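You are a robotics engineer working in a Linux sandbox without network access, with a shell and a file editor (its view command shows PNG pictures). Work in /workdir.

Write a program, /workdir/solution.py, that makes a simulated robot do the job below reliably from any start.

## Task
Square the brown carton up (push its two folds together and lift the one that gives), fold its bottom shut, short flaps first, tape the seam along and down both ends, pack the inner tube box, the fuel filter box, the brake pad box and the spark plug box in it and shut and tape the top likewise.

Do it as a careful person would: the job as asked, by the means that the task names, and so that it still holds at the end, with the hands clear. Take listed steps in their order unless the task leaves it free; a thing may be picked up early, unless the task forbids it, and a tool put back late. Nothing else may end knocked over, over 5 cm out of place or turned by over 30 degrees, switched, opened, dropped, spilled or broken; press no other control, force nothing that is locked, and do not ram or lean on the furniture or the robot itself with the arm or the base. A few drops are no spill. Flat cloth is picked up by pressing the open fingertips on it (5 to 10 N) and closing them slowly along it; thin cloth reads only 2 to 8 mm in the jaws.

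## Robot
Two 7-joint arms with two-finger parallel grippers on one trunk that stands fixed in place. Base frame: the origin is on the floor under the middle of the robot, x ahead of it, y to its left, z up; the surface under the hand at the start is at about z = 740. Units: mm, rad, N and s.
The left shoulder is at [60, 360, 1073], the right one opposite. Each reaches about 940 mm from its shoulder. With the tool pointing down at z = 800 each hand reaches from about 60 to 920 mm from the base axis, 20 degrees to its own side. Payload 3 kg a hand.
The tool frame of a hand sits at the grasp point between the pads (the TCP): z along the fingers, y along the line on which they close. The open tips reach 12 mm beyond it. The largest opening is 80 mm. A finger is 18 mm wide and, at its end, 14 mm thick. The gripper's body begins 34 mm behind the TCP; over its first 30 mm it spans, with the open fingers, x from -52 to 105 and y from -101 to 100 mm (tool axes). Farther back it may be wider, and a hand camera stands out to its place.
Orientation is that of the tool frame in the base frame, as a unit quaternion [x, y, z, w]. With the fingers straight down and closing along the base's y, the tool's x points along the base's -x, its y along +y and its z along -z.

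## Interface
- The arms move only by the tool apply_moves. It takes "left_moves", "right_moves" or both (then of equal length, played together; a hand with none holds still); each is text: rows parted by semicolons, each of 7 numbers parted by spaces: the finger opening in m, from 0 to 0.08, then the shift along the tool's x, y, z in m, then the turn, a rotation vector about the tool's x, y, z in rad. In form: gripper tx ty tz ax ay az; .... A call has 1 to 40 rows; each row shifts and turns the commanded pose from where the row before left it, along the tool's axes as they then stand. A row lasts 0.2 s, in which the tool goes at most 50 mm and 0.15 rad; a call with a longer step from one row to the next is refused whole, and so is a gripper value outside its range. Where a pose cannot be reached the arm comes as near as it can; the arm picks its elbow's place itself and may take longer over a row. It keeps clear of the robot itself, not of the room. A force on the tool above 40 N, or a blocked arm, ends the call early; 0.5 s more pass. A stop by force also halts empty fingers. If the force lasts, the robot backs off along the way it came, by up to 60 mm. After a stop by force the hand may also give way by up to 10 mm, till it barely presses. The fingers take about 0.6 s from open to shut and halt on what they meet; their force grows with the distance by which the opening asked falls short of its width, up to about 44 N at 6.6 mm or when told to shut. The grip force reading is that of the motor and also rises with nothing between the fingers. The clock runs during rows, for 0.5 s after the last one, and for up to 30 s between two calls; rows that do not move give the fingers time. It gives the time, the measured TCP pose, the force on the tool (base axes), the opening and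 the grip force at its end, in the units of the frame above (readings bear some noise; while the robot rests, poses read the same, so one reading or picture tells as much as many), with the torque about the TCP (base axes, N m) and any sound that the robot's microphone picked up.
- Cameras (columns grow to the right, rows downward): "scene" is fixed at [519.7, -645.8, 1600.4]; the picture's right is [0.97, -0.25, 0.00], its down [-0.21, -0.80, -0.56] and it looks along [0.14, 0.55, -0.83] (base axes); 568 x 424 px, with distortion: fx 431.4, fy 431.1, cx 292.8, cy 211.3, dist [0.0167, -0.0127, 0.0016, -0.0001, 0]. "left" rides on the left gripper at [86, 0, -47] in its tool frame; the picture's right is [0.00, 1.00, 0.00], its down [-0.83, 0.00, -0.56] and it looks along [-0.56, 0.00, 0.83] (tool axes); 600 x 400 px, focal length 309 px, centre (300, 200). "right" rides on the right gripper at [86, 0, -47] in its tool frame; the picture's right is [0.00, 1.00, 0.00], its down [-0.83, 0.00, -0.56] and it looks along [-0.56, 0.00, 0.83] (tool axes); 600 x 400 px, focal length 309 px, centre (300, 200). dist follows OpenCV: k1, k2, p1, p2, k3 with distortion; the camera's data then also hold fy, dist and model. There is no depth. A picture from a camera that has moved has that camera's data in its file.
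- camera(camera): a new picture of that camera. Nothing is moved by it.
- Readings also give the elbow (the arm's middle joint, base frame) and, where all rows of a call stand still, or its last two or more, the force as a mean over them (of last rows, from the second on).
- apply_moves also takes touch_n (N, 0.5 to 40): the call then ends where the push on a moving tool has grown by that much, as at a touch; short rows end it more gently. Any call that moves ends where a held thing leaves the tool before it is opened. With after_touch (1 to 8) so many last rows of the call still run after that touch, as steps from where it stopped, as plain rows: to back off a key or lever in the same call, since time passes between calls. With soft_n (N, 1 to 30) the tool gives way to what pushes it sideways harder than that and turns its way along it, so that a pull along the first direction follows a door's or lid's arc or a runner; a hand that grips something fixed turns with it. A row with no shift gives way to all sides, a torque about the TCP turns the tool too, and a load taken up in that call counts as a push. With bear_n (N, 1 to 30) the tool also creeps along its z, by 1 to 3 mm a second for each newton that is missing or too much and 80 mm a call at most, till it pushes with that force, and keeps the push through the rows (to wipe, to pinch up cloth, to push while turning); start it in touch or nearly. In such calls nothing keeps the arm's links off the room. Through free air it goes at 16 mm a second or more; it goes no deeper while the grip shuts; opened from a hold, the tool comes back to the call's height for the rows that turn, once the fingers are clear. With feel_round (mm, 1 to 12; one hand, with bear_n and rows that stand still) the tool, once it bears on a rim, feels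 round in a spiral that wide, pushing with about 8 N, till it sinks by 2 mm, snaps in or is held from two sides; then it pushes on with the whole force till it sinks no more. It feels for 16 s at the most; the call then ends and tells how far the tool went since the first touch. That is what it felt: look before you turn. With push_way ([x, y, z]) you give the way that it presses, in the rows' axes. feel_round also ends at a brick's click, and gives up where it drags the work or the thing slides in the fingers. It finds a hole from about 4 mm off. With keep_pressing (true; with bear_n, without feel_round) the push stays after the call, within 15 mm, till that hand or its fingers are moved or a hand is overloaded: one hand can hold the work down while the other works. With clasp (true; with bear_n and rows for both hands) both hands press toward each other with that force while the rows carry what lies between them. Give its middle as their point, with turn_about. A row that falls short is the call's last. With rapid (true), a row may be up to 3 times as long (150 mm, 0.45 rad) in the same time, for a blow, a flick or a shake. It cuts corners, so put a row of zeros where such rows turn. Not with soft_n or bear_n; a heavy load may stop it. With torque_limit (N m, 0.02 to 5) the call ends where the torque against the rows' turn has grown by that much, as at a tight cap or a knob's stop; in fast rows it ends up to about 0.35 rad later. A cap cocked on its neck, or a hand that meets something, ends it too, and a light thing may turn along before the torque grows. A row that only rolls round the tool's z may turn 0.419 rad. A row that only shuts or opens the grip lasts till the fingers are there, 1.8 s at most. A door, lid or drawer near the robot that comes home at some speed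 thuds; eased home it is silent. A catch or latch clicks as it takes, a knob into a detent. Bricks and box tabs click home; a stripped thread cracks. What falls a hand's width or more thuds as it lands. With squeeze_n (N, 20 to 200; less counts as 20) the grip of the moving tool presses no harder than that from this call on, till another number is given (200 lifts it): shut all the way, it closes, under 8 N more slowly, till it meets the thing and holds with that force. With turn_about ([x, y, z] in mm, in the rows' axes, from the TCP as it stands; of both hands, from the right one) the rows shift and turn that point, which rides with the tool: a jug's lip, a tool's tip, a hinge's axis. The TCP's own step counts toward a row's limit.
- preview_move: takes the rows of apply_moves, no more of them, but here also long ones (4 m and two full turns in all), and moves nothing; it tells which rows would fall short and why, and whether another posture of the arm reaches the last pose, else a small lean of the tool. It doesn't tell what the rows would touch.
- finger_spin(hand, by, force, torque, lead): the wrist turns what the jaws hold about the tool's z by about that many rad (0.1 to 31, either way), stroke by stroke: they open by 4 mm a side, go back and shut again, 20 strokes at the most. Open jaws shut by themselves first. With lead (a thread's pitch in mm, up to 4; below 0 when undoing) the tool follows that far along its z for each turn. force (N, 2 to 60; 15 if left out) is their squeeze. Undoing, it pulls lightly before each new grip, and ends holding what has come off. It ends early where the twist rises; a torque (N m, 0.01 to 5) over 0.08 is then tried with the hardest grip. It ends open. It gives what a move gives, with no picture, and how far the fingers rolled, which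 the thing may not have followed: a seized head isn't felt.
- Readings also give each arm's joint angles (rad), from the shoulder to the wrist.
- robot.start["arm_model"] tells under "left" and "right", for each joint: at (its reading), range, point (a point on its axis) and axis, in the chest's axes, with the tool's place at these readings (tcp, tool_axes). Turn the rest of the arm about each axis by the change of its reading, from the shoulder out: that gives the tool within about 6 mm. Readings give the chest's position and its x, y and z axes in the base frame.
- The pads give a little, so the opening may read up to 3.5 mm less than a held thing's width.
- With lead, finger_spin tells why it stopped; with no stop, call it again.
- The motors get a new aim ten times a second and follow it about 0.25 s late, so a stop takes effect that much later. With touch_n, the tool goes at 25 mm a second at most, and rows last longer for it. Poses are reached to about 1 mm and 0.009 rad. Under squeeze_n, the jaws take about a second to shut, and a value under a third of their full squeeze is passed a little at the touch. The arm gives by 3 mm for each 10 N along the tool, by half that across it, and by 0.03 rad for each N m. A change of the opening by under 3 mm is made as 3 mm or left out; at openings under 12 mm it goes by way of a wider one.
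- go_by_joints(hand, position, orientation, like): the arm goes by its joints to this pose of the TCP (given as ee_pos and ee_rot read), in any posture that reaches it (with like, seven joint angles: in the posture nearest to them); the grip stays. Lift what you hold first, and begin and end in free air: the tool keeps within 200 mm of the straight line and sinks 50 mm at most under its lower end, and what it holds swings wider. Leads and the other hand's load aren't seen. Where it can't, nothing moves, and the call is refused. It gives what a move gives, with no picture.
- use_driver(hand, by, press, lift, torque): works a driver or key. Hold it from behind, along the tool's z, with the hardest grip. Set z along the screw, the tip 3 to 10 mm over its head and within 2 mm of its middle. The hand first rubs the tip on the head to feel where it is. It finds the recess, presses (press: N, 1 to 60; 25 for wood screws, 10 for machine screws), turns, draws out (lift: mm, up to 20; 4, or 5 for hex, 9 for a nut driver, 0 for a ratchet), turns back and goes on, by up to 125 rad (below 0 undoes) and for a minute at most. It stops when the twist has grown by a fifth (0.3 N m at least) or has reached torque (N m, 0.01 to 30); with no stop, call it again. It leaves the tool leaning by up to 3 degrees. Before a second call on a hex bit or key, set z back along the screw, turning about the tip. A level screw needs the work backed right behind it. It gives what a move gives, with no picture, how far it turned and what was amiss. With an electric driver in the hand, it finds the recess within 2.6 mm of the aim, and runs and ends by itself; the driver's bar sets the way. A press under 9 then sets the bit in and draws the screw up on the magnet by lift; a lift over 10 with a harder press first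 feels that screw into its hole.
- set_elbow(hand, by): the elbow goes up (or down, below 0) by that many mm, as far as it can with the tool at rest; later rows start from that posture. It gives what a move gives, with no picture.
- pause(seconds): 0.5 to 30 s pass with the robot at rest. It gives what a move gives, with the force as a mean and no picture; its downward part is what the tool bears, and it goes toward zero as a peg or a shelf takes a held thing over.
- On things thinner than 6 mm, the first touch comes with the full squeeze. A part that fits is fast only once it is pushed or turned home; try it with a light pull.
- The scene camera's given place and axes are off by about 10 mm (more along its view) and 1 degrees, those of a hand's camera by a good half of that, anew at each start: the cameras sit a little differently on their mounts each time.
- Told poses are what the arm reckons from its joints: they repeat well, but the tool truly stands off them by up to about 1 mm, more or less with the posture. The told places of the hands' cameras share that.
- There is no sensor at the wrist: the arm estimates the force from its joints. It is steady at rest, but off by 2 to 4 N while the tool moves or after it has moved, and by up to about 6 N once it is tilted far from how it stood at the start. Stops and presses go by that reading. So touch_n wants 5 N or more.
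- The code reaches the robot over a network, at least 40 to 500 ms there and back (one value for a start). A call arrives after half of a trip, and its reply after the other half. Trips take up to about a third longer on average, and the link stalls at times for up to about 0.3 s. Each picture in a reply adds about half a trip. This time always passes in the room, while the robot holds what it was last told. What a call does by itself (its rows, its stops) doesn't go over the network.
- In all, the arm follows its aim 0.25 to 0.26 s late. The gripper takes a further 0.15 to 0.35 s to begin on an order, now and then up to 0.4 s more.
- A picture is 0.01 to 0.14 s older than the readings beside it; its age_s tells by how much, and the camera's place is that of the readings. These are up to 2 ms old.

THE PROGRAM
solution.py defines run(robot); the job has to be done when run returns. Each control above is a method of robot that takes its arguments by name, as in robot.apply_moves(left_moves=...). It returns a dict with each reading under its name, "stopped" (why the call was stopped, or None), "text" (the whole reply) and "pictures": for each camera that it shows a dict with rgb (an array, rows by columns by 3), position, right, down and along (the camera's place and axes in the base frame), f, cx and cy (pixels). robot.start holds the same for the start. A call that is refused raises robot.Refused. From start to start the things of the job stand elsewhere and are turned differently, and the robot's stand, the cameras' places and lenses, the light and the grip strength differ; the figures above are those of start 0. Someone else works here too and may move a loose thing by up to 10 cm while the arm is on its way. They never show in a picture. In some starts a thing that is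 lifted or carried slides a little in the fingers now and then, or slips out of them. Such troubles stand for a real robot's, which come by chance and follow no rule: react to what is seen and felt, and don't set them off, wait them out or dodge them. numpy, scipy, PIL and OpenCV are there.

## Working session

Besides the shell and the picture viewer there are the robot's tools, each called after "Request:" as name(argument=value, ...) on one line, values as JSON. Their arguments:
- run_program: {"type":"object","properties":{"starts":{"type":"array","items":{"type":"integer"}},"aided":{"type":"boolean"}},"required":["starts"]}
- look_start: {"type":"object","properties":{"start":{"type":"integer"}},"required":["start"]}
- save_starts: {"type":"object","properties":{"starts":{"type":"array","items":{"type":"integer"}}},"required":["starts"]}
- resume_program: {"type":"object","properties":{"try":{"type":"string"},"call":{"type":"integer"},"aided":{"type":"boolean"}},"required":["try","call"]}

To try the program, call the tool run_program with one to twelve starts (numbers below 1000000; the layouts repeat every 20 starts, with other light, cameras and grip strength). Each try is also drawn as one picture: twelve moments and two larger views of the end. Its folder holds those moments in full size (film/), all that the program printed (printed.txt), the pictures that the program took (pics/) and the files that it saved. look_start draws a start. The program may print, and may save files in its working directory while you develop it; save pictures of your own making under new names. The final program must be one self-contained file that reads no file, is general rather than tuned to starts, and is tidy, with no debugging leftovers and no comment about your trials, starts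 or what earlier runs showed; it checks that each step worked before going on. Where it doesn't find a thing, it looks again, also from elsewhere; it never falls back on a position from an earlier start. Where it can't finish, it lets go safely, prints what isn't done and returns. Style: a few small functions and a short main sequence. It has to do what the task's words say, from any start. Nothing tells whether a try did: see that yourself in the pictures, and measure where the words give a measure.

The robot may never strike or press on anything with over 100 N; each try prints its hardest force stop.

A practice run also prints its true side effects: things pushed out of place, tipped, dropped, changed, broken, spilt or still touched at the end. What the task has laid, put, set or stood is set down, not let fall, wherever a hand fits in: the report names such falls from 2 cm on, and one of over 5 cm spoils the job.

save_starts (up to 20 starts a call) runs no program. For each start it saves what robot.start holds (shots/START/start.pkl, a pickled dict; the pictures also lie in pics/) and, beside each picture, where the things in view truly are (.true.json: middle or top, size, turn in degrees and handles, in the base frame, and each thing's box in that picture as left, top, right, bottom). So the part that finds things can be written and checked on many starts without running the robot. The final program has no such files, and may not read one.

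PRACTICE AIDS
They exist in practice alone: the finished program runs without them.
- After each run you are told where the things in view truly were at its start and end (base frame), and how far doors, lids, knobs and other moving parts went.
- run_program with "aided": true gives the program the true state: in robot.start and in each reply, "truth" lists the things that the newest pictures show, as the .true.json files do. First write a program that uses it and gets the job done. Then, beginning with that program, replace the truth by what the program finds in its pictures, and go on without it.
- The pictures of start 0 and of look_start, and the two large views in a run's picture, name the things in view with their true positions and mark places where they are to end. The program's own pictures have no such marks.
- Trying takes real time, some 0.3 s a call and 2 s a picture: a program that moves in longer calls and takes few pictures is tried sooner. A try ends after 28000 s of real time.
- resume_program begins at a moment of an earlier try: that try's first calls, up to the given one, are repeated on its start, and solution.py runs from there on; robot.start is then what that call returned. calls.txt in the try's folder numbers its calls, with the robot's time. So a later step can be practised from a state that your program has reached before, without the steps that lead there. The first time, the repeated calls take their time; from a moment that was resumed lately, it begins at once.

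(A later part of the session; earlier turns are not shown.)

View /workdir/v/a.png

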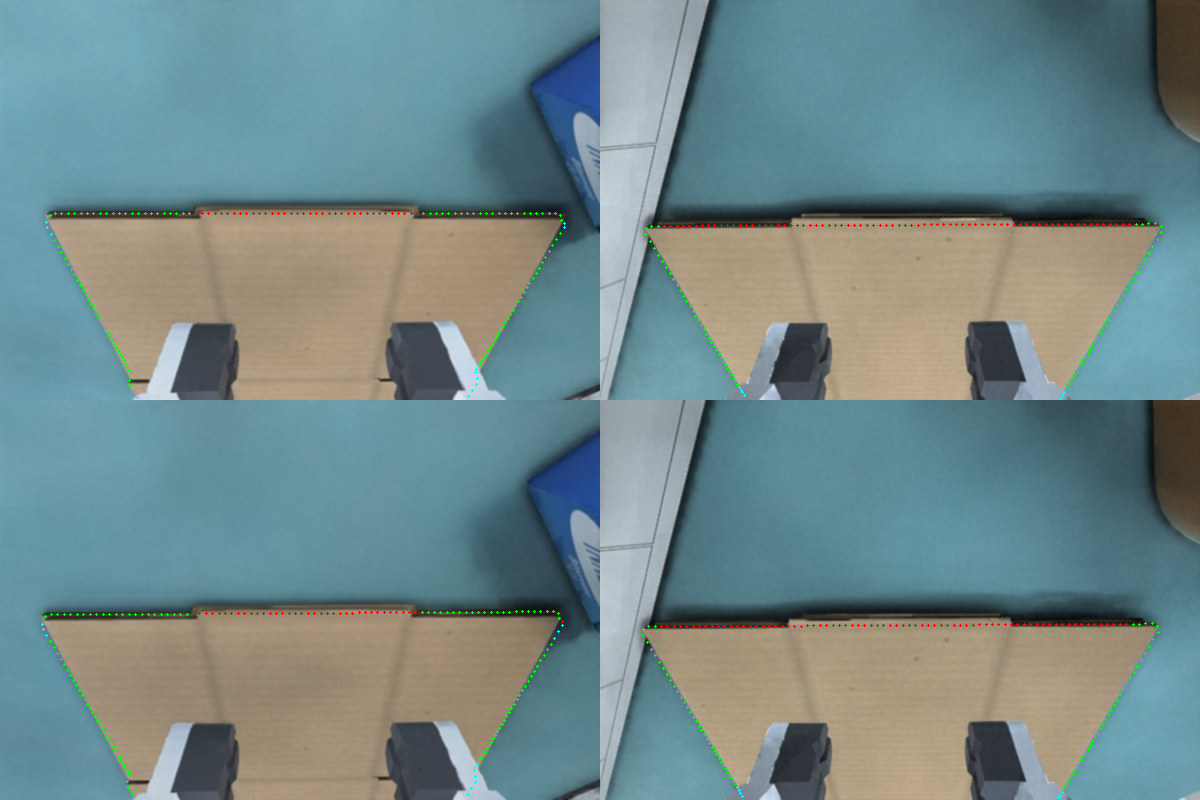

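```bash
cd /workdir; wc -l src/*.py dev/*.py; cat build.sh
```

```text
   280 src/a_core.py
   105 src/b_things.py
   140 src/c_poses.py
   210 src/d_vision.py
   172 src/e_table.py
   143 src/f_carton.py
    64 src/g_tape.py
   122 src/h_pack.py
    31 src/i_main.py
   103 dev/dbg.py
    21 dev/e1.py
    26 dev/e10.py
    52 dev/e11.py
    25 dev/e12.py
    37 dev/e13.py
    39 dev/e14.py
    14 dev/e15.py
    28 dev/e16.py
    21 dev/e17.py
    12 dev/e18.py
     6 dev/e19.py
    20 dev/e2.py
     3 dev/e20.py
    12 dev/e3.py
    38 dev/e4.py
    24 dev/e5.py
    13 dev/e6.py
    36 dev/e7.py
    27 dev/e8.py
     6 dev/e9.py
    62 dev/fake.py
    14 dev/full.py
    31 dev/k1.py
    22 dev/k2.py
    12 dev/k3.py
    15 dev/k4.py
    18 dev/k5.py
    16 dev/k6.py
    25 dev/k7.py
    53 dev/kin.py
    15 dev/lay.py
    98 dev/lib.py
    24 dev/m1.py
    10 dev/m2.py
    10 dev/m3.py
    21 dev/off.py
    19 dev/show.py
    38 dev/t1.py
     5 dev/t10.py
    15 dev/t11.py
     4 dev/t12.py
     8 dev/t2.py
    34 dev/t3.py
    27 dev/t4.py
     7 dev/t5.py
    22 dev/t6.py
    18 dev/t7.py
    10 dev/t8.py
    23 dev/t9.py
     8 dev/v1.py
    28 dev/v2.py
     7 dev/v3.py
    10 dev/v4.py
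     6 dev/v5.py
    33 dev/v6.py
    13 dev/v7.py
    27 dev/vis.py
  2638 total
#!/bin/bash
# build.sh [experiment [snapshot.pkl]]: solution.py = src/*.py (+ dev/dbg.py + BLOB + experiment)
cd /workdir
if [ -n "$1" ]; then cat src/*.py dev/dbg.py > solution.py
  if [ -n "$2" ]; then python3 -c "import base64,zlib,sys; print('BLOB = %r' % base64.b64encode(zlib.compress(open('$2','rb').read())))" >> solution.py; fi
  cat dev/$1.py >> solution.py
else cat src/*.py > solution.py; fi
python3 -m py_compile solution.py
```

```bash
cd /workdir; cat src/a_core.py src/b_things.py
```

```text
"""Squares a flat carton up, tapes its bottom, packs four boxes and tapes its top.

Lengths are in mm, angles in degrees (joints in rad), poses are 4 x 4 matrices in the base frame.
"""
import cv2
import numpy as np
from scipy.optimize import least_squares
from scipy.spatial import cKDTree
from scipy.spatial.transform import Rotation

HANDS = ('left', 'right')
SIDE = {'left': 1, 'right': -1}
X, Y, Z = np.eye(3)
TABLE = 740.0


class Trouble(Exception):
    """A step has not worked."""


# ---------------------------------------------------------------- geometry

def unit(v):
    return np.asarray(v, float) / np.linalg.norm(v)


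def sin(deg):
    return np.sin(np.radians(deg))


def cos(deg):
    return np.cos(np.radians(deg))


def rot(vec):
    return cv2.Rodrigues(np.array(vec, float))[0]


def rotvec(R):
    return cv2.Rodrigues(np.ascontiguousarray(R))[0].ravel()


def pose(p=(0, 0, 0), R=np.eye(3)):
    T = np.eye(4)
    T[:3, :3], T[:3, 3] = R, p
    return T


def shift(x=0, y=0, z=0):
    return pose((x, y, z))


def turn(axis, deg):
    return pose(R=rot(np.radians(deg) * np.asarray(axis)))


def inv(T):
    return pose(-T[:3, :3].T @ T[:3, 3], T[:3, :3].T)


def apply(T, points):
    return np.asarray(points, float) @ T[:3, :3].T + T[:3, 3]


def tool(point, along, camera_side, at=(0, 0, 0)):
    """The tool pose that has its point `at` on `point`, with the fingers `along` a direction."""
    z = unit(along)
    x = unit(camera_side - z * (z @ camera_side))
    R = np.column_stack([x, np.cross(z, x), z])
    return pose(np.asarray(point, float) - R @ at, R)


def between(A, B, s):
    R = A[:3, :3] @ rot(s * rotvec(A[:3, :3].T @ B[:3, :3]))
    return pose(A[:3, 3] + s * (B[:3, 3] - A[:3, 3]), R)


def gap(A, B):
    """The distance (mm) and the angle (rad) between two poses."""
    return np.linalg.norm(A[:3, 3] - B[:3, 3]), np.linalg.norm(rotvec(A[:3, :3].T @ B[:3, :3]))


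def raised(T, height):
    return shift(z=max(0, TABLE + height - T[2, 3])) @ T


def together(steps):
    """Both hands' paths from a list of their poses."""
    return {h: [step[h] for step in steps] for h in HANDS}


# ---------------------------------------------------------------- the arms

class Arm:
    """A model of one arm that follows a path as the real one does (damped least squares)."""

    def __init__(self, start, hand):
        model, chest = start['arm_model'][hand], np.array(start['chest position'])
        self.side, self.at = SIDE[hand], np.array(model['at'])
        self.low, self.high = np.array(model['range']).T
        self.points = np.array(model['point']) + chest
        self.axes = np.array([unit(a) for a in model['axis']])
        self.cross = np.array([np.cross(np.eye(3), a) for a in self.axes])
        self.tcp = pose(np.array(model['tcp']) + chest, rot(rotvec(np.array(model['tool_axes']).T)))

    def forward(self, q):
        """The tool's pose and each joint's point and axis."""
        d = (q - self.at)[:, None, None]
        T = np.tile(np.eye(4), (7, 1, 1))
        T[:, :3, :3] += np.sin(d) * self.cross + (1 - np.cos(d)) * self.cross @ self.cross
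        T[:, :3, 3] = self.points - np.einsum('nij,nj->ni', T[:, :3, :3], self.points)
        for i in range(1, 7):
            T[i] = T[i - 1] @ T[i]
        points = np.einsum('nij,nj->ni', T[:, :3, :3], self.points) + T[:, :3, 3]
        return T[6] @ self.tcp, points, np.einsum('nij,nj->ni', T[:, :3, :3], self.axes)

    def solve(self, goal, q, rounds=40, weight=1.0):
        """Joint angles near q for a pose, or None. With weight 0 only the position counts."""
        for _ in range(rounds):
            T, points, axes = self.forward(q)
            miss = np.r_[(goal[:3, 3] - T[:3, 3]) / 300, weight * rotvec(goal[:3, :3] @ T[:3, :3].T)]
            if np.abs(miss).max() < 1e-3:
                return q
            arm = (T[:3, 3] - points) / 300
            J = np.vstack([(axes[:, [1, 2, 0]] * arm[:, [2, 0, 1]] - axes[:, [2, 0, 1]] * arm[:, [1, 2, 0]]).T, weight * axes.T])
            step = J.T @ np.linalg.solve(J @ J.T + 1e-3 * np.eye(6), miss)
            free = (q + step > self.low) & (q + step < self.high)
            if not free.all():
                J = J * free
                step = J.T @ np.linalg.solve(J @ J.T + 1e-3 * np.eye(6), miss)
            q = np.clip(q + step * 0.4 / max(0.4, np.abs(step).max()), self.low, self.high)
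        return None

    def ease(self, q):
        """How far (about in rad) a posture is from joint limits, the table, the trunk and the shoulder's housing."""
        T, points, axes = self.forward(q)
        elbow, wrist, camera = points[3], points[5], apply(T, (108, 0, -25)) - points[1]
        housing = np.linalg.norm(camera - axes[1] * np.clip(camera @ axes[1], -85, 85))
        return min((q - self.low).min(), (self.high - q).min(), q[3] - 0.6, (elbow[2] - 950) / 250,
                   (self.side * elbow[1] - 60) / 250, (wrist[2] - 850) / 100, (housing - 80) / 150)

    def follow(self, q, path):
        """The least ease on a path that begins in the posture q (below 0: not all is reached), and the last posture."""
        A, least = self.forward(q)[0], self.ease(q)
        for B in path:
            mm, rad = gap(A, B)
            count = int(max(mm / 60, rad / 0.25)) + 1
            for k in range(1, count + 1):
                q = self.solve(between(A, B, k / count), q, 10)
                if q is None:
                    return -9.0, None
                least = min(least, self.ease(q))
            A = B
        return least, q

    def best_posture(self, path, q, tries=40):
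        """The posture in which to begin a path, preferring those near q, and its ease."""
        rng = np.random.default_rng(0)
        seeds = [q] + list(rng.uniform([-1.2, -0.3, -1.2, 1, -2, 0.2, -3.6], [1.2, 1.2, 1.2, 2.8, 2, 2.5, 2], (tries, 7)))
        found, best = [], (-np.inf, None, -9.0)
        for seed in seeds:
            new = self.solve(path[0], seed)
            if new is not None and all(np.abs(new - old).max() > 0.25 for old in found):
                found.append(new)
                ease = self.follow(new, path[1:])[0]
                score = min(ease, 0.5) - 0.04 * np.abs(new - q).sum()
                if score > best[0]:
                    best = score, new, ease
        return best[1:]

    def above(self, T, height):
        """The pose over T at some height, drawn towards the shoulder as far as the arm's reach asks."""
        T = raised(T, height)
        while True:
            wrist = apply(inv(T), self.points[1]) + 210 * Z
            if np.hypot(np.hypot(*wrist[:2]) - 88, wrist[2]) < 690:
                return T
            T = pose(10 * unit((self.points[1] - T[:3, 3]) * (1, 1, 0))) @ T


class Rig:
    """The robot, with the poses and openings that its hands were last told."""

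    def __init__(self, robot):
        self.robot, self.now = robot, robot.start
        self.arm = {h: Arm(robot.start, h) for h in HANDS}
        self.aim = {h: self.pose(h) for h in HANDS}
        self.jaw = {h: min(80.0, self.width(h)) for h in HANDS}

    def pose(self, hand):
        return pose(self.now[hand + '_ee_pos'], Rotation.from_quat(self.now[hand + '_ee_rot']).as_matrix())

    def joints(self, hand):
        return np.array(self.now[hand + '_joint angles'])

    def force(self, hand):
        return np.array(self.now[hand + '_contact_force'])

    def width(self, hand):
        return self.now[hand + '_gripper_width']

    def heard(self, sound):
        return any(sound in line for line in self.now['text'].splitlines() if line.startswith('heard'))

    def rows(self, hand, path):
        rows = []
        for A, B in zip([self.aim[hand]] + path, path):
            D = inv(A) @ B
            rows.append(' '.join('%.6f' % v for v in (self.jaw[hand] / 1000, *D[:3, 3] / 1000, *rotvec(D[:3, :3]))))
        return '; '.join(rows)

    def move(self, step=35, swing=0.13, rest=0, options=None, **paths):
        """Moves one hand or both in step through their poses. Tells whether the move was cut short."""
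        paths = {h: list(p) if np.ndim(p) == 3 else [p] for h, p in paths.items()}
        fine = {h: [self.aim[h]] for h in paths}
        for goals in zip(*paths.values()):
            legs = {h: (fine[h][-1], goal) for h, goal in zip(paths, goals)}
            count = int(max(max(mm / step, rad / swing) for mm, rad in (gap(*leg) for leg in legs.values()))) + 1
            for h, leg in legs.items():
                fine[h] += [between(*leg, k / count) for k in range(1, count + 1)]
        fine = {h: p[1:] + p[-1:] * rest for h, p in fine.items()}
        for first in range(0, len(next(iter(fine.values()))), 40):
            part = {h: p[first:first + 40] for h, p in fine.items()}
            self.now = self.robot.apply_moves(**{h + '_moves': self.rows(h, p) for h, p in part.items()}, **(options or {}))
            cut = self.now['stopped'] or 'out of reach' in self.now['text']
            for h, p in part.items():
                self.aim[h] = self.pose(h) if cut else p[-1]
            if cut:
                return True
        return False

    def go(self, *args, **paths):
        """A move that nothing should cut short."""
        if self.move(*args, **paths):
            raise Trouble(self.now['stopped'] or 'a pose is out of reach')

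    def grip(self, squeeze=None, **openings):
        self.jaw.update(openings)
        self.move(options=squeeze and {'squeeze_n': squeeze}, **{h: self.aim[h] for h in openings})

    def hop(self, hand, T, q):
        self.now = self.robot.go_by_joints(hand=hand, position=T[:3, 3].tolist(), like=q.tolist(),
                                           orientation=Rotation.from_matrix(T[:3, :3]).as_quat().tolist())
        self.aim[hand] = self.pose(hand)

    def swing_to(self, hand, T, q, depth=0):
        """Goes by the joints to the pose T in the posture q, halving the way where the arm refuses."""
        try:
            return self.hop(hand, T, q)
        except self.robot.Refused:
            if depth == 3:
                raise Trouble('the %s arm finds no way' % hand)
        arm = self.arm[hand]
        half = (self.joints(hand) + q) / 2
        level = arm.solve(between(self.aim[hand], T, 0.5), half, weight=0.0)
        half = half if level is None else level
        self.swing_to(hand, arm.forward(half)[0], half, depth + 1)
        self.swing_to(hand, T, q, depth + 1)

    def travel(self, hand, path, height):
        """Goes by way of a safe height to the path's first pose, in a posture that suits all of the path."""
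        arm = self.arm[hand]
        self.aim[hand] = self.pose(hand)
        up, over = arm.above(self.aim[hand], height), arm.above(path[0], height)
        ease = arm.follow(self.joints(hand), [up, over] + path)[0]
        q, best = (None, -9) if ease > 0.3 else arm.best_posture([over] + path, self.joints(hand))
        if max(ease, best) < 0:
            raise Trouble('the %s arm does not reach' % hand)
        if ease > min(best - 0.1, 0.3):
            self.go(48, **{hand: [up, over, path[0]]})
        else:
            self.move(48, **{hand: up})
            self.swing_to(hand, over, q)
            self.go(48, **{hand: path[0]})

    def bring(self, paths, height, jaw):
        """Both hands travel to the start of their paths."""
        self.jaw.update(left=jaw, right=jaw)
        for hand in HANDS:
            self.travel(hand, paths[hand], height)


# ---------------------------------------------------------------- the things
# A shape is a list of convex parts, each given by its corners. Its frame lies on the table.

LONG, SHORT, FLAP, CARD = 210.0, 150.0, 75.0, 3.5
FLOOR = 2 * CARD
HINGE = {'bottom': 187.0, 'top': 112.5}     # the height of the long flaps' hinges with that side up
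BOXES = {'inner tube box': ('blue', (105, 50, 44)), 'fuel filter box': ('green', (75, 42, 40)),
         'brake pad box': ('red', (80, 52, 22)), 'spark plug box': ('yellow', (88, 28, 26))}


def block(xs, ys, zs):
    return np.array([(x, y, z) for x in xs for y in ys for z in zs], float)


def drum(x, y, radius, zs):
    return np.array([(x + radius * cos(a), y + radius * sin(a), z) for a in range(0, 360, 15) for z in zs])


def box_shape(length, width, height, base=0):
    return lambda: [block((-length / 2, length / 2), (-width / 2, width / 2), (base, base + height))]


def box_sides(length, width, height):
    return box_shape(length, width, height), box_shape(length, height, width), box_shape(width, height, length)


def gun_shape(face):
    """The tape gun on its good side (face 1) or turned over (-1), with its frame under the roll and x towards the roller."""
    parts = [block((-189, -59.5), (-37.5, -15.5), (16, 41)), drum(0, 0, 54, (4.5, 53)), drum(104.5, -59.2, 12, (2.5, 54))]
    return lambda: [part * (1, face, 1) for part in parts]


def flat_shape():
    """The flat carton, with its frame on the crease that rests on the table and y towards the left fold."""
    return [block((-131, 131), (0, 207), (0, CARD)), block((-131, 131), (-148, 60), (9, 12.7)), block((-128.5, 128.5), (60, 207), (5, 9))]


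def shut_shape(side, skew, *flaps):
    """The carton with its bottom or its top up and shut, and x along its long side. Its corners are out of square by the skew."""
    walls = block((-LONG / 2 - CARD, LONG / 2 + CARD), (-SHORT / 2 - CARD, SHORT / 2 + CARD), (0, HINGE[side] + 1))
    return lambda: [part @ np.array([[1, 0, 0], [sin(skew), cos(skew), 0], [0, 0, 1]]) for part in (walls, *flaps)]


def open_shape(side):
    """The same with the upper flaps (both short ones, the left and the right one) folded inward by their angles."""
    def shape(skew, short, left, right):
        flaps = []
        for s, angle in ((1, left), (-1, right)):
            flaps.append(apply(shift(s * LONG / 2, 0, HINGE[side] - CARD) @ turn(Y, -s * short), block((0, s * CARD), (-71, 71), (0, FLAP))))
            flaps.append(apply(shift(0, s * SHORT / 2, HINGE[side]) @ turn(X, s * angle), block((-103, 103), (0, s * CARD), (0, FLAP))))
        return shut_shape(side, skew, *flaps)()
    return shape


def lying_shape(far):
    """The carton on a short wall, leaning to the left by the skew. It reaches `far` beyond its walls' middle."""
    def shape(skew):
        corners = block((-130, far), (-SHORT / 2 - CARD, SHORT / 2 + CARD), (0, LONG + 2 * CARD))
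        return [corners @ np.array([[1, 0, 0], [0, 1, 0], [0, sin(skew), cos(skew)]])]
    return shape


def solid(xs, ys, zs, spacing=12):
    """Points all through a block."""
    return block(*(np.linspace(a, b, int(abs(b - a) / spacing) + 2) for a, b in (xs, ys, zs)))


def hand_points(jaw):
    """Points all through a hand, in its tool frame: body, camera, bracket, wrist and fingers."""
    parts = [((-20, 20), (-102, 102), (-105, -34)), ((20, 106), (-12, 12), (-82, -50)), ((-52, -20), (-17, 17), (-82, -46)),
             ((-45, 45), (-45, 45), (-260, -105), 20)]
    for s in (1, -1):
        parts += [((-9, 9), (s * jaw / 2, s * (jaw / 2 + 14)), (-10, 12), 7), ((-10, 10), (s * jaw / 2, s * (jaw / 2 + 25)), (-34, -12), 7)]
    return np.vstack([solid(*part) for part in parts])


class Thing:
    """A thing on the table, with a shape for each side that it may lie on. Its state is x, y, yaw and the
    angles that its shape takes."""

    def __init__(self, name, colour, *sides):
        self.name, self.colour, self.sides, self.shape, self.state = name, colour, sides, sides[0], np.zeros(3)
        self.ground = 'bare'        # the colour that it is seen against

    @property
    def size(self):
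        return np.ptp(self.shape()[0], axis=0)

    @property
    def frame(self):
        return place(*self.state[:3])

    def become(self, shape, frame, *angles):
        self.shape, self.state = shape, np.r_[frame[:2, 3], np.degrees(np.arctan2(frame[1, 0], frame[0, 0])), angles]

    def parts(self, state=None):
        state = self.state if state is None else state
        T = place(*state[:3])
        return [apply(T, part) for part in self.shape(*state[3:])]


def place(x, y, yaw):
    return pose((x, y, TABLE)) @ turn(Z, yaw)
```

```bash
cd /workdir; cat src/c_poses.py src/d_vision.py
```

```text
# ---------------------------------------------------------------- hand poses on the carton
# `rim` is the standing carton's frame at the height of its long flaps' hinges.

# A quarter turn away from the robot: the middle's height before and after, the spot to hold, the hands' lean and slope.
FLIPS = {'stand': (108.5, 130.5, (0, 45), -58, 14), 'tip': (130.5, 108.5, (-30, 20), -58, 0), 'right': (108.5, 59, (-38, 55), -75, 14)}

# A finger's way round a flap: the flap's angle, the distance from the hinge and the finger's outward lean.
SHORT_ARC = ((-12, 58, 3), (0, 58, 3), (20, 56, 5), (40, 52, 9), (60, 48, 12), (90, 42, 15), (130, 42, 13), (90, 42, 15), (55, 48, 12))
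LONG_ARC = ((-66, 92, 30), (-72, 64, 30), (-56, 58, 30), (-35, 58, 25), (-15, 58, 20), (0, 58, 20), (20, 56, 20), (40, 52, 25),
            (60, 48, 30), (75, 46, 30), (88, 46, 30))
END_ARC = ((40, 100), (40, 42), (22, 35), (7, 21), (2, 10), (0, 0), (0, -9))      # the y and z of end_hold


def lifted(poses, mm):
    return {h: shift(z=mm) @ T for h, T in poses.items()}


def station(spot, hand):
    """A pose beside the work spot in which the hand's camera sees all of the carton."""
    out = SIDE[hand] * spot[:3, 1]
    return tool(spot[:3, 3] + 250 * out + 290 * Z, -Z * cos(14) - out * sin(14), out)


def drag_poses(edge, z):
    """Both hands with their fingertips on top of the flat carton."""
    return {'left': edge @ tool((0, 165, z), -Z * cos(15) - Y * sin(15), Y, at=(-9, 0, 12)),
            'right': edge @ tool((0, -80, z), -Z, -Y, at=(0, 0, 12))}


def fold_poses(edge, left, right, leans=(0, 0), press=0.0):
    """Both hands with the sides of their fingers on the two folds. `edge` is the frame of the crease that rests
    on the table; the long wall rises from it to the left by the angle `left`, the short one by `right`."""
    skin = CARD * sin((left + right) / 2) - press
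    folds = (0, LONG * cos(left) + skin, 5 + LONG * sin(left)), (0, -SHORT * cos(right) - skin, 6 + SHORT * sin(right))
    return {h: edge @ tool(fold, (0, -SIDE[h] * sin(lean), -cos(lean)), SIDE[h] * Y, at=(-9, 0, 8))
            for h, fold, lean in zip(HANDS, folds, leans)}


def opening_stages(edge, spot):
    """The carton opens past square, so that its creases set, on its way to the spot, and lies down there on a
    short wall. Each stage holds the arguments of fold_poses."""
    last = spot @ shift(y=SHORT / 2 + 1)
    stages = [(between(edge, last, (1 - cos(a)) / (1 - cos(66.5))), a, a, [np.clip(0.8 * a - 12, 0, 32)] * 2, max(0, 180 * cos(a) - 165))
              for a in (6, 10, 15, 22, 30, 37, 45, 52, 60, 64, 66.5)]
    return stages + [(last, left, right, (32, lean), 0) for left, right, lean in ((60, 55, 32), (62, 36, 28), (65, 24, 20), (68, 16, 20))]


def flip_poses(flip, here, there, angle, lift, squeeze):
    """Both hands with their fingertips on the long walls, `angle` degrees into a quarter turn from here to there."""
    before, after, (x, z), lean, slope = FLIPS[flip]
    middle = between(here, there, angle / 90) @ shift(z=before * cos(angle) + after * sin(angle) + lift) @ turn(Y, angle)
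    top = X * sin(lean) + Z * cos(lean)
    return {h: middle @ tool((x, s * (SHORT / 2 + CARD - squeeze), z), -s * Y * cos(slope) - top * sin(slope), top, at=(9, 0, 12))
            for h, s in SIDE.items()}


def flip_way(flip, here, there):
    return [flip_poses(flip, here, there, angle, 12, 4) for angle in range(0, 91, 10)] + [flip_poses(flip, here, there, 90, 1, 4)]


def flap_pose(hinge, out, camera_side, angle, radius, lean, finger=0.0, aside=0):
    """A fingertip (at the tool's y = `finger`) on the outside of a flap that is folded by `angle`."""
    along, face = Z * cos(angle) - out * sin(angle), out * cos(angle) + Z * sin(angle)
    T = tool(hinge + radius * along, -Z * cos(lean) - out * sin(lean) - aside, camera_side, at=(0, finger, 5))
    return pose(face * (CARD + np.abs(face @ T[:3, :3]) @ (9, 7, 7))) @ T


def short_flap_poses(rim, *arc):
    """The left hand's inner finger on the far short flap and the right one's on the near one."""
    return {h: rim @ flap_pose(s * X * LONG / 2 - Z * CARD, s * X, s * (Y * cos(10) + X * sin(10)), *arc, finger=-47, aside=0.45 * s * Y)
            for h, s in SIDE.items()}


def long_flap_pose(rim, hand, *arc):
    s = SIDE[hand]
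    return rim @ flap_pose(np.array([18 - 28 * s, s * SHORT / 2, 0]), s * Y, s * Y, *arc)


def short_hold(rim, z, y=48):
    """The left hand with a finger on each short flap, clear of the right long flap's way."""
    return rim @ tool((0, y, z), -Z, Y, at=(0, 0, 12))


def end_hold(rim, z, y=0):
    """The left hand with a finger on each long flap, at their near end."""
    return rim @ shift(-62, y, CARD + z) @ turn(Z, -35) @ turn(Y, -25) @ tool((0, 0, 0), -Z, -X, at=(9, 0, 12))


def side_hold(rim, z):
    """The left hand with a finger on the left long flap, clear of the tape's way."""
    return rim @ shift(z=z) @ flap_pose(np.array([20, SHORT / 2, 0]), Y, -X, 90, 17, 42, finger=-47)


def spread_poses(rim, angle):
    """Both hands on the insides of the long flaps, which are bent outward by `angle`."""
    lean = 15 if angle < 30 else 5
    return {h: rim @ tool((0, s * (SHORT / 2 + 58 * sin(angle)), 58 * cos(angle)), -Z * cos(lean) - s * Y * sin(lean), s * Y, at=(9, 0, 12))
            for h, s in SIDE.items()}


# Ways to hold a box by one end: the hand's tilt, and how far in from the end and down from the top it grips.
BOX_GRIPS = ((0, 25, 2), (24, 14, 7), (35, 6, 3))


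def box_grip(box, tilt, inward, down):
    length, _, height = box.size
    return tool((inward - length / 2, 0, height - down), X * sin(tilt) - Z * cos(tilt), X)


def shove_pose(box, yaw, lean):
    """The shut fingers on top of a box."""
    return box.frame @ shift(z=box.size[2]) @ turn(Z, yaw) @ turn(Y, lean) @ tool((0, 0, 0), -Z, X, at=(9 * np.sign(lean), 0, 12))


def put_pose(frame, x, y):
    """The hand as deep in the carton as its body, which lies across the long walls, lets it go."""
    return frame @ tool((x, y, 81), -Z, -np.sign(x) * X)


def peer_pose(frame, x):
    """A pose from which the hand's camera sees all of the carton's floor."""
    return frame @ tool((28 * np.sign(x), 0, 262), -np.sign(x) * X * sin(15) - Z * cos(15), -np.sign(x) * X)


# The gun is held tilted, so that its handle's end rests against the hand's camera and its weight cannot turn it.
GUN_GRIP = shift(-78.5, -26.2, 27) @ turn(Y, -17) @ tool((0, 0, 0), -Z, -X)
ROLLER = np.array([105, -57.2, 29])


def roller_pose(rim, x, z, lean):
    """The right hand with the gun's roller at (x, z) across the seam and the handle leaning towards the robot."""
    return rim @ shift(x, 0, z) @ turn(Y, -lean) @ pose(R=np.column_stack([-Z, X, -Y])) @ pose(-ROLLER) @ GUN_GRIP


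def roller_path(rim, way):
    """The poses in which the roller runs straight from one (x, z, lean) to the next."""
    legs = [np.linspace(a, b, int(np.abs(np.subtract(a, b) * (1, 1, 3)).max() / 8) + 2)[1:] for a, b in zip(way, way[1:])]
    return [roller_pose(rim, *point) for point in np.vstack(legs)]


# ---------------------------------------------------------------- seeing

class View:
    """A picture of a hand's camera with its colour masks. `mount` is that camera's error: a shift and a turn."""

    def __init__(self, picture, mount):
        self.mount, self.f, self.centre = mount, picture['f'], np.array([picture['cx'], picture['cy']]) - 0.5
        self.told = pose(picture['position'], np.column_stack([picture[k] for k in ('right', 'down', 'along')]))
        self.rgb = cv2.GaussianBlur(picture['rgb'].astype(np.float32), (0, 0), 0.7)
        light = np.log(self.rgb + 8)
        red, blue = light[..., 0] - light[..., 1], light[..., 2] - light[..., 1]
        teal = np.hypot(red + 0.34, blue - 0.02) < 0.16
        if teal.mean() > 0.03:      # the table's own colour takes the colour cast out
            red, blue = red - np.median(red[teal]) - 0.34, blue - np.median(blue[teal]) + 0.02
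        hue, depth = np.degrees(np.arctan2(blue, red)), np.hypot(red, blue)
        bare = np.hypot(red + 0.34, blue - 0.02) < 0.13
        masks = {'bare': bare,
                 'brown': (hue > -76) & (hue < -40) & (depth > 0.15) & (depth < 0.62),
                 'orange': (hue > -72) & (hue < -45) & (depth > 0.55),
                 'yellow': (hue > -105) & (hue < -74) & (depth > 0.4),
                 'green': (hue > -165) & (hue < -120) & (depth > 0.25) & ~bare,
                 'red': (np.abs(hue) < 18) & (depth > 0.25),
                 'blue': (hue > 105) & (hue < 155) & (blue > 0.22)}
        self.masks = {name: mask.astype(np.float32) for name, mask in masks.items()}

    def camera(self, mount=None):
        mount = self.mount if mount is None else mount
        return self.told @ pose(mount[:3], rot(np.radians(mount[3:])))

    def project(self, points, mount=None):
        seen = apply(inv(self.camera(mount)), points)
        return self.centre + self.f * seen[..., :2] / np.maximum(seen[..., 2:], 1)

    def read(self, image, pixels):
        """The image's values at these pixels; not a number outside the picture."""
        grid = np.clip(pixels, -9, 9999).astype(np.float32).reshape(-1, pixels.shape[-2], 2)
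        values = cv2.remap(image, grid, None, cv2.INTER_LINEAR, borderValue=(np.nan,) * 3)
        return values.reshape(pixels.shape[:-1] + image.shape[2:])

    def body(self, thing):
        """The mask that is true all over a thing: printed ones are whatever is not their ground."""
        return self.masks['brown'] if thing.colour == 'brown' else 1 - self.masks[thing.ground]

    def outline(self, parts, spacing=5):
        """Points along the outline of some parts, as weights of their corners, with the outward normals."""
        pixels = self.project(np.vstack(parts))
        cover, weights, normals, first = np.zeros(self.rgb.shape[:2], np.uint8), [], [], 0
        for part in parts:
            own = np.clip(pixels[first:first + len(part)], -3000, 3000)
            hull = first + cv2.convexHull(own.astype(np.float32), returnPoints=False).ravel()
            cv2.fillConvexPoly(cover, np.round(own[hull - first]).astype(np.int32), 1)
            first += len(part)
            for a, b in zip(hull, np.roll(hull, -1)):
                run = pixels[b] - pixels[a]
                count = min(80, int(np.hypot(*run) / spacing + 0.6))
                for share in (np.arange(count) + 0.5) / max(count, 1):
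                    weights.append(np.bincount([a, b], [1 - share, share], len(pixels)))
                    normals.append(unit((run[1], -run[0])))
        weights, normals = np.reshape(weights, (-1, len(pixels))), np.reshape(normals, (-1, 2))
        if not len(weights):
            return weights, normals
        clear = self.read(cover.astype(np.float32), self.project(weights @ np.vstack(parts)) + 2.5 * normals) < 0.1
        return weights[clear], normals[clear]

    def edges(self, thing, reach):
        """The thing's edges within `reach` pixels of its outline: the outline's weights and normals, where each
        edge was found, and the number of points at which the picture speaks against the outline."""
        parts = thing.parts()
        weights, normals = self.outline(parts)
        if not len(weights):
            return weights, normals, normals, 0
        pixels, steps = self.project(weights @ np.vstack(parts)), np.arange(-reach - 4, reach + 5)
        lines = pixels[:, None] + steps[:, None] * normals[:, None]
        body, rows = self.read(self.body(thing), lines), np.arange(len(lines))[:, None]
        drop = np.nan_to_num(body[:, 1:-7] + body[:, 2:-6] - body[:, 6:-2] - body[:, 7:-1]) / 2
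        best = np.argmax(drop - 0.3 * np.abs(steps[4:-4]) / reach, 1)[:, None]
        slope = np.nan_to_num(np.square(np.diff(self.read(self.rgb, lines), axis=1)).sum(2))
        near = best + np.arange(1, 7)
        sharp = slope[rows, near] ** 2 + 1e-6
        offset = (sharp * (steps[near] + 0.5)).sum(1) / sharp.sum(1)
        found = drop[rows, best][:, 0] > 0.6
        inside, outside = self.read(self.masks[thing.ground], pixels - 4 * normals), self.read(self.masks[thing.colour], pixels + 4 * normals)
        against = np.sum(~found & ((inside > 0.5) | (outside > 0.5)))
        return weights[found], normals[found], (pixels + offset[:, None] * normals)[found], against


def refine(things, views, reaches=(9, 5, 3), mounts=()):
    """Fits the things' outlines to the edges in the views; the mounts that are given are fitted along with them."""
    unknowns = [thing.state for thing in things] + list(mounts)
    first, cuts = np.concatenate(unknowns), np.cumsum([len(u) for u in unknowns])[:-1]
    prior = np.concatenate([thing.state for thing in things] + [0 * m for m in mounts])
    spread = np.concatenate([np.full(len(thing.state), 30.0) for thing in things] + [[3, 3, 6, 0.3, 0.3, 0.3]] * len(mounts))

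    def misses(values):
        for unknown, value in zip(unknowns, np.split(values, cuts)):
            unknown[:] = value
        corners = {thing: np.vstack(thing.parts()) for thing in things}
        return np.concatenate([((view.project(weights @ corners[thing]) - pixels) * normals).sum(1)
                               for thing, view, weights, normals, pixels, _ in edges] + [(values - prior) / spread])

    for reach in reaches:
        edges = [(thing, view, *view.edges(thing, reach)) for thing in things for view in views]
        first = least_squares(misses, first, loss='cauchy', f_scale=reach / 4, x_scale=spread, max_nfev=8, diff_step=None).x
        misses(first)


def agreement(thing, views):
    """The share of the thing's outline that the views bear out."""
    edges = [view.edges(thing, 2) for view in views]
    found, against = sum(len(e[0]) for e in edges), sum(e[3] for e in edges)
    return found / (found + against + 6)


def rough_states(thing, views, span, yaws):
    """The states within `span` of the present one, best first, in which the thing's outline best fits the masks."""
    steps = np.linspace(-span, span, 2 * min(14, int(span / 3)) + 1)
    shifts = block(steps, steps, [0])
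    ranked = []
    for yaw in yaws:
        state = thing.state + np.eye(len(thing.state))[2] * yaw
        parts, score = thing.parts(state), np.zeros(len(shifts))
        for view in views:
            weights, normals = view.outline(parts, 12)
            if len(weights):
                pixels = view.project(weights @ np.vstack(parts) + shifts[:, None])
                for depth in (2, 5, 9):
                    drop = view.read(view.body(thing), pixels - depth * normals) - view.read(view.body(thing), pixels + depth * normals)
                    own = view.read(view.masks[thing.colour], pixels - depth * normals)
                    score += np.nan_to_num(drop + 0.3 * own).sum(1)
        state[:2] += shifts[np.argmax(score), :2]
        ranked.append((score.max(), state))
    return [state for _, state in sorted(ranked, key=lambda entry: -entry[0])]


def search(thing, views, span, yaws):
    """Looks for a thing around its state and tells how well the best fit agrees with the views."""
    fits = []
    for state in rough_states(thing, views, span, yaws)[:2]:
        thing.state = state
        refine([thing], views)
        fits.append((agreement(thing, views), thing.state))
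    fit, thing.state = max(fits, key=lambda entry: entry[0])
    return fit


CELL = 5
GRID = np.stack(np.meshgrid(np.arange(150, 1150, CELL), np.arange(-1000, 550, CELL), [TABLE], indexing='ij'), -1)[:, :, 0]


def top_view(views, colour, height=0):
    """For each cell of the table: in how many views a colour shows at that height, and how many views show the cell."""
    values = np.array([view.read(view.masks[colour], view.project(GRID + height * Z)) for view in views])
    return np.nansum(values, 0), np.isfinite(values).sum(0)


def share(views, colour, height, size):
    """The share of a colour in the square of that size around each cell."""
    count, seen = top_view(views, colour, height)
    return cv2.blur(count / np.maximum(seen, 1), (int(size / CELL),) * 2)


def footprint(parts):
    cells = np.zeros(GRID.shape[:2], np.uint8)
    for part in parts:
        corners = np.round((part[:, 1::-1] - GRID[0, 0, 1::-1]) / CELL * 4).astype(np.int32)
        cv2.fillConvexPoly(cells, cv2.convexHull(corners), 1, shift=2)
    return cells > 0


def grown(cells, mm):
    return cv2.distanceTransform((~cells).astype(np.uint8), cv2.DIST_L2, 5) * CELL <= mm


def table_top(views):
    """The cells that are seen bare, and the table: the convex area around the large patches of them."""
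    bare = cv2.morphologyEx((top_view(views, 'bare')[0] > 0.7).astype(np.uint8), cv2.MORPH_OPEN, np.ones((3, 3)))
    _, patches, stats, _ = cv2.connectedComponentsWithStats(bare)
    bare = (patches > 0) & (stats[patches, cv2.CC_STAT_AREA] > 600)
    if not bare.any():
        raise Trouble('the table is not in view')
    return bare, footprint([GRID[bare]])


def find(thing, views, area):
    """Looks for a thing all over an area, beginning where its colours are thickest."""
    if thing.colour == 'brown':
        score, middle, yaws = share(views, 'brown', 10, 280), (0, 30), range(-42, 43, 7)
    elif thing.colour == 'orange':
        score, middle, yaws = share(views, 'orange', 53, 110) * share(views, 'blue', 53, 60), (0, 0), range(-180, 180, 8)
    else:
        score, middle, yaws = share(views, thing.colour, thing.parts()[0][:, 2].max() - TABLE, 60), (0, 0), range(-90, 90, 12)
    score, best = score * area, (0.0, thing.state)
    for _ in range(3):
        if best[0] < 0.7 and score.max() > 0.01:
            spot = GRID.reshape(-1, 3)[np.argmax(score)]
            score[np.linalg.norm(GRID - spot, axis=2) < 80] = 0
            thing.state = np.r_[spot[:2] - middle, 0]
            best = max(best, (search(thing, views, 45, yaws), thing.state), key=lambda entry: entry[0])
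    fit, thing.state = best
    return fit


def find_any_side(thing, views, area, shapes):
    fits = []
    for thing.shape in shapes:
        fits.append((find(thing, views, area), thing.shape, thing.state))
    fit, thing.shape, thing.state = max(fits, key=lambda entry: entry[0])
    return fit
```

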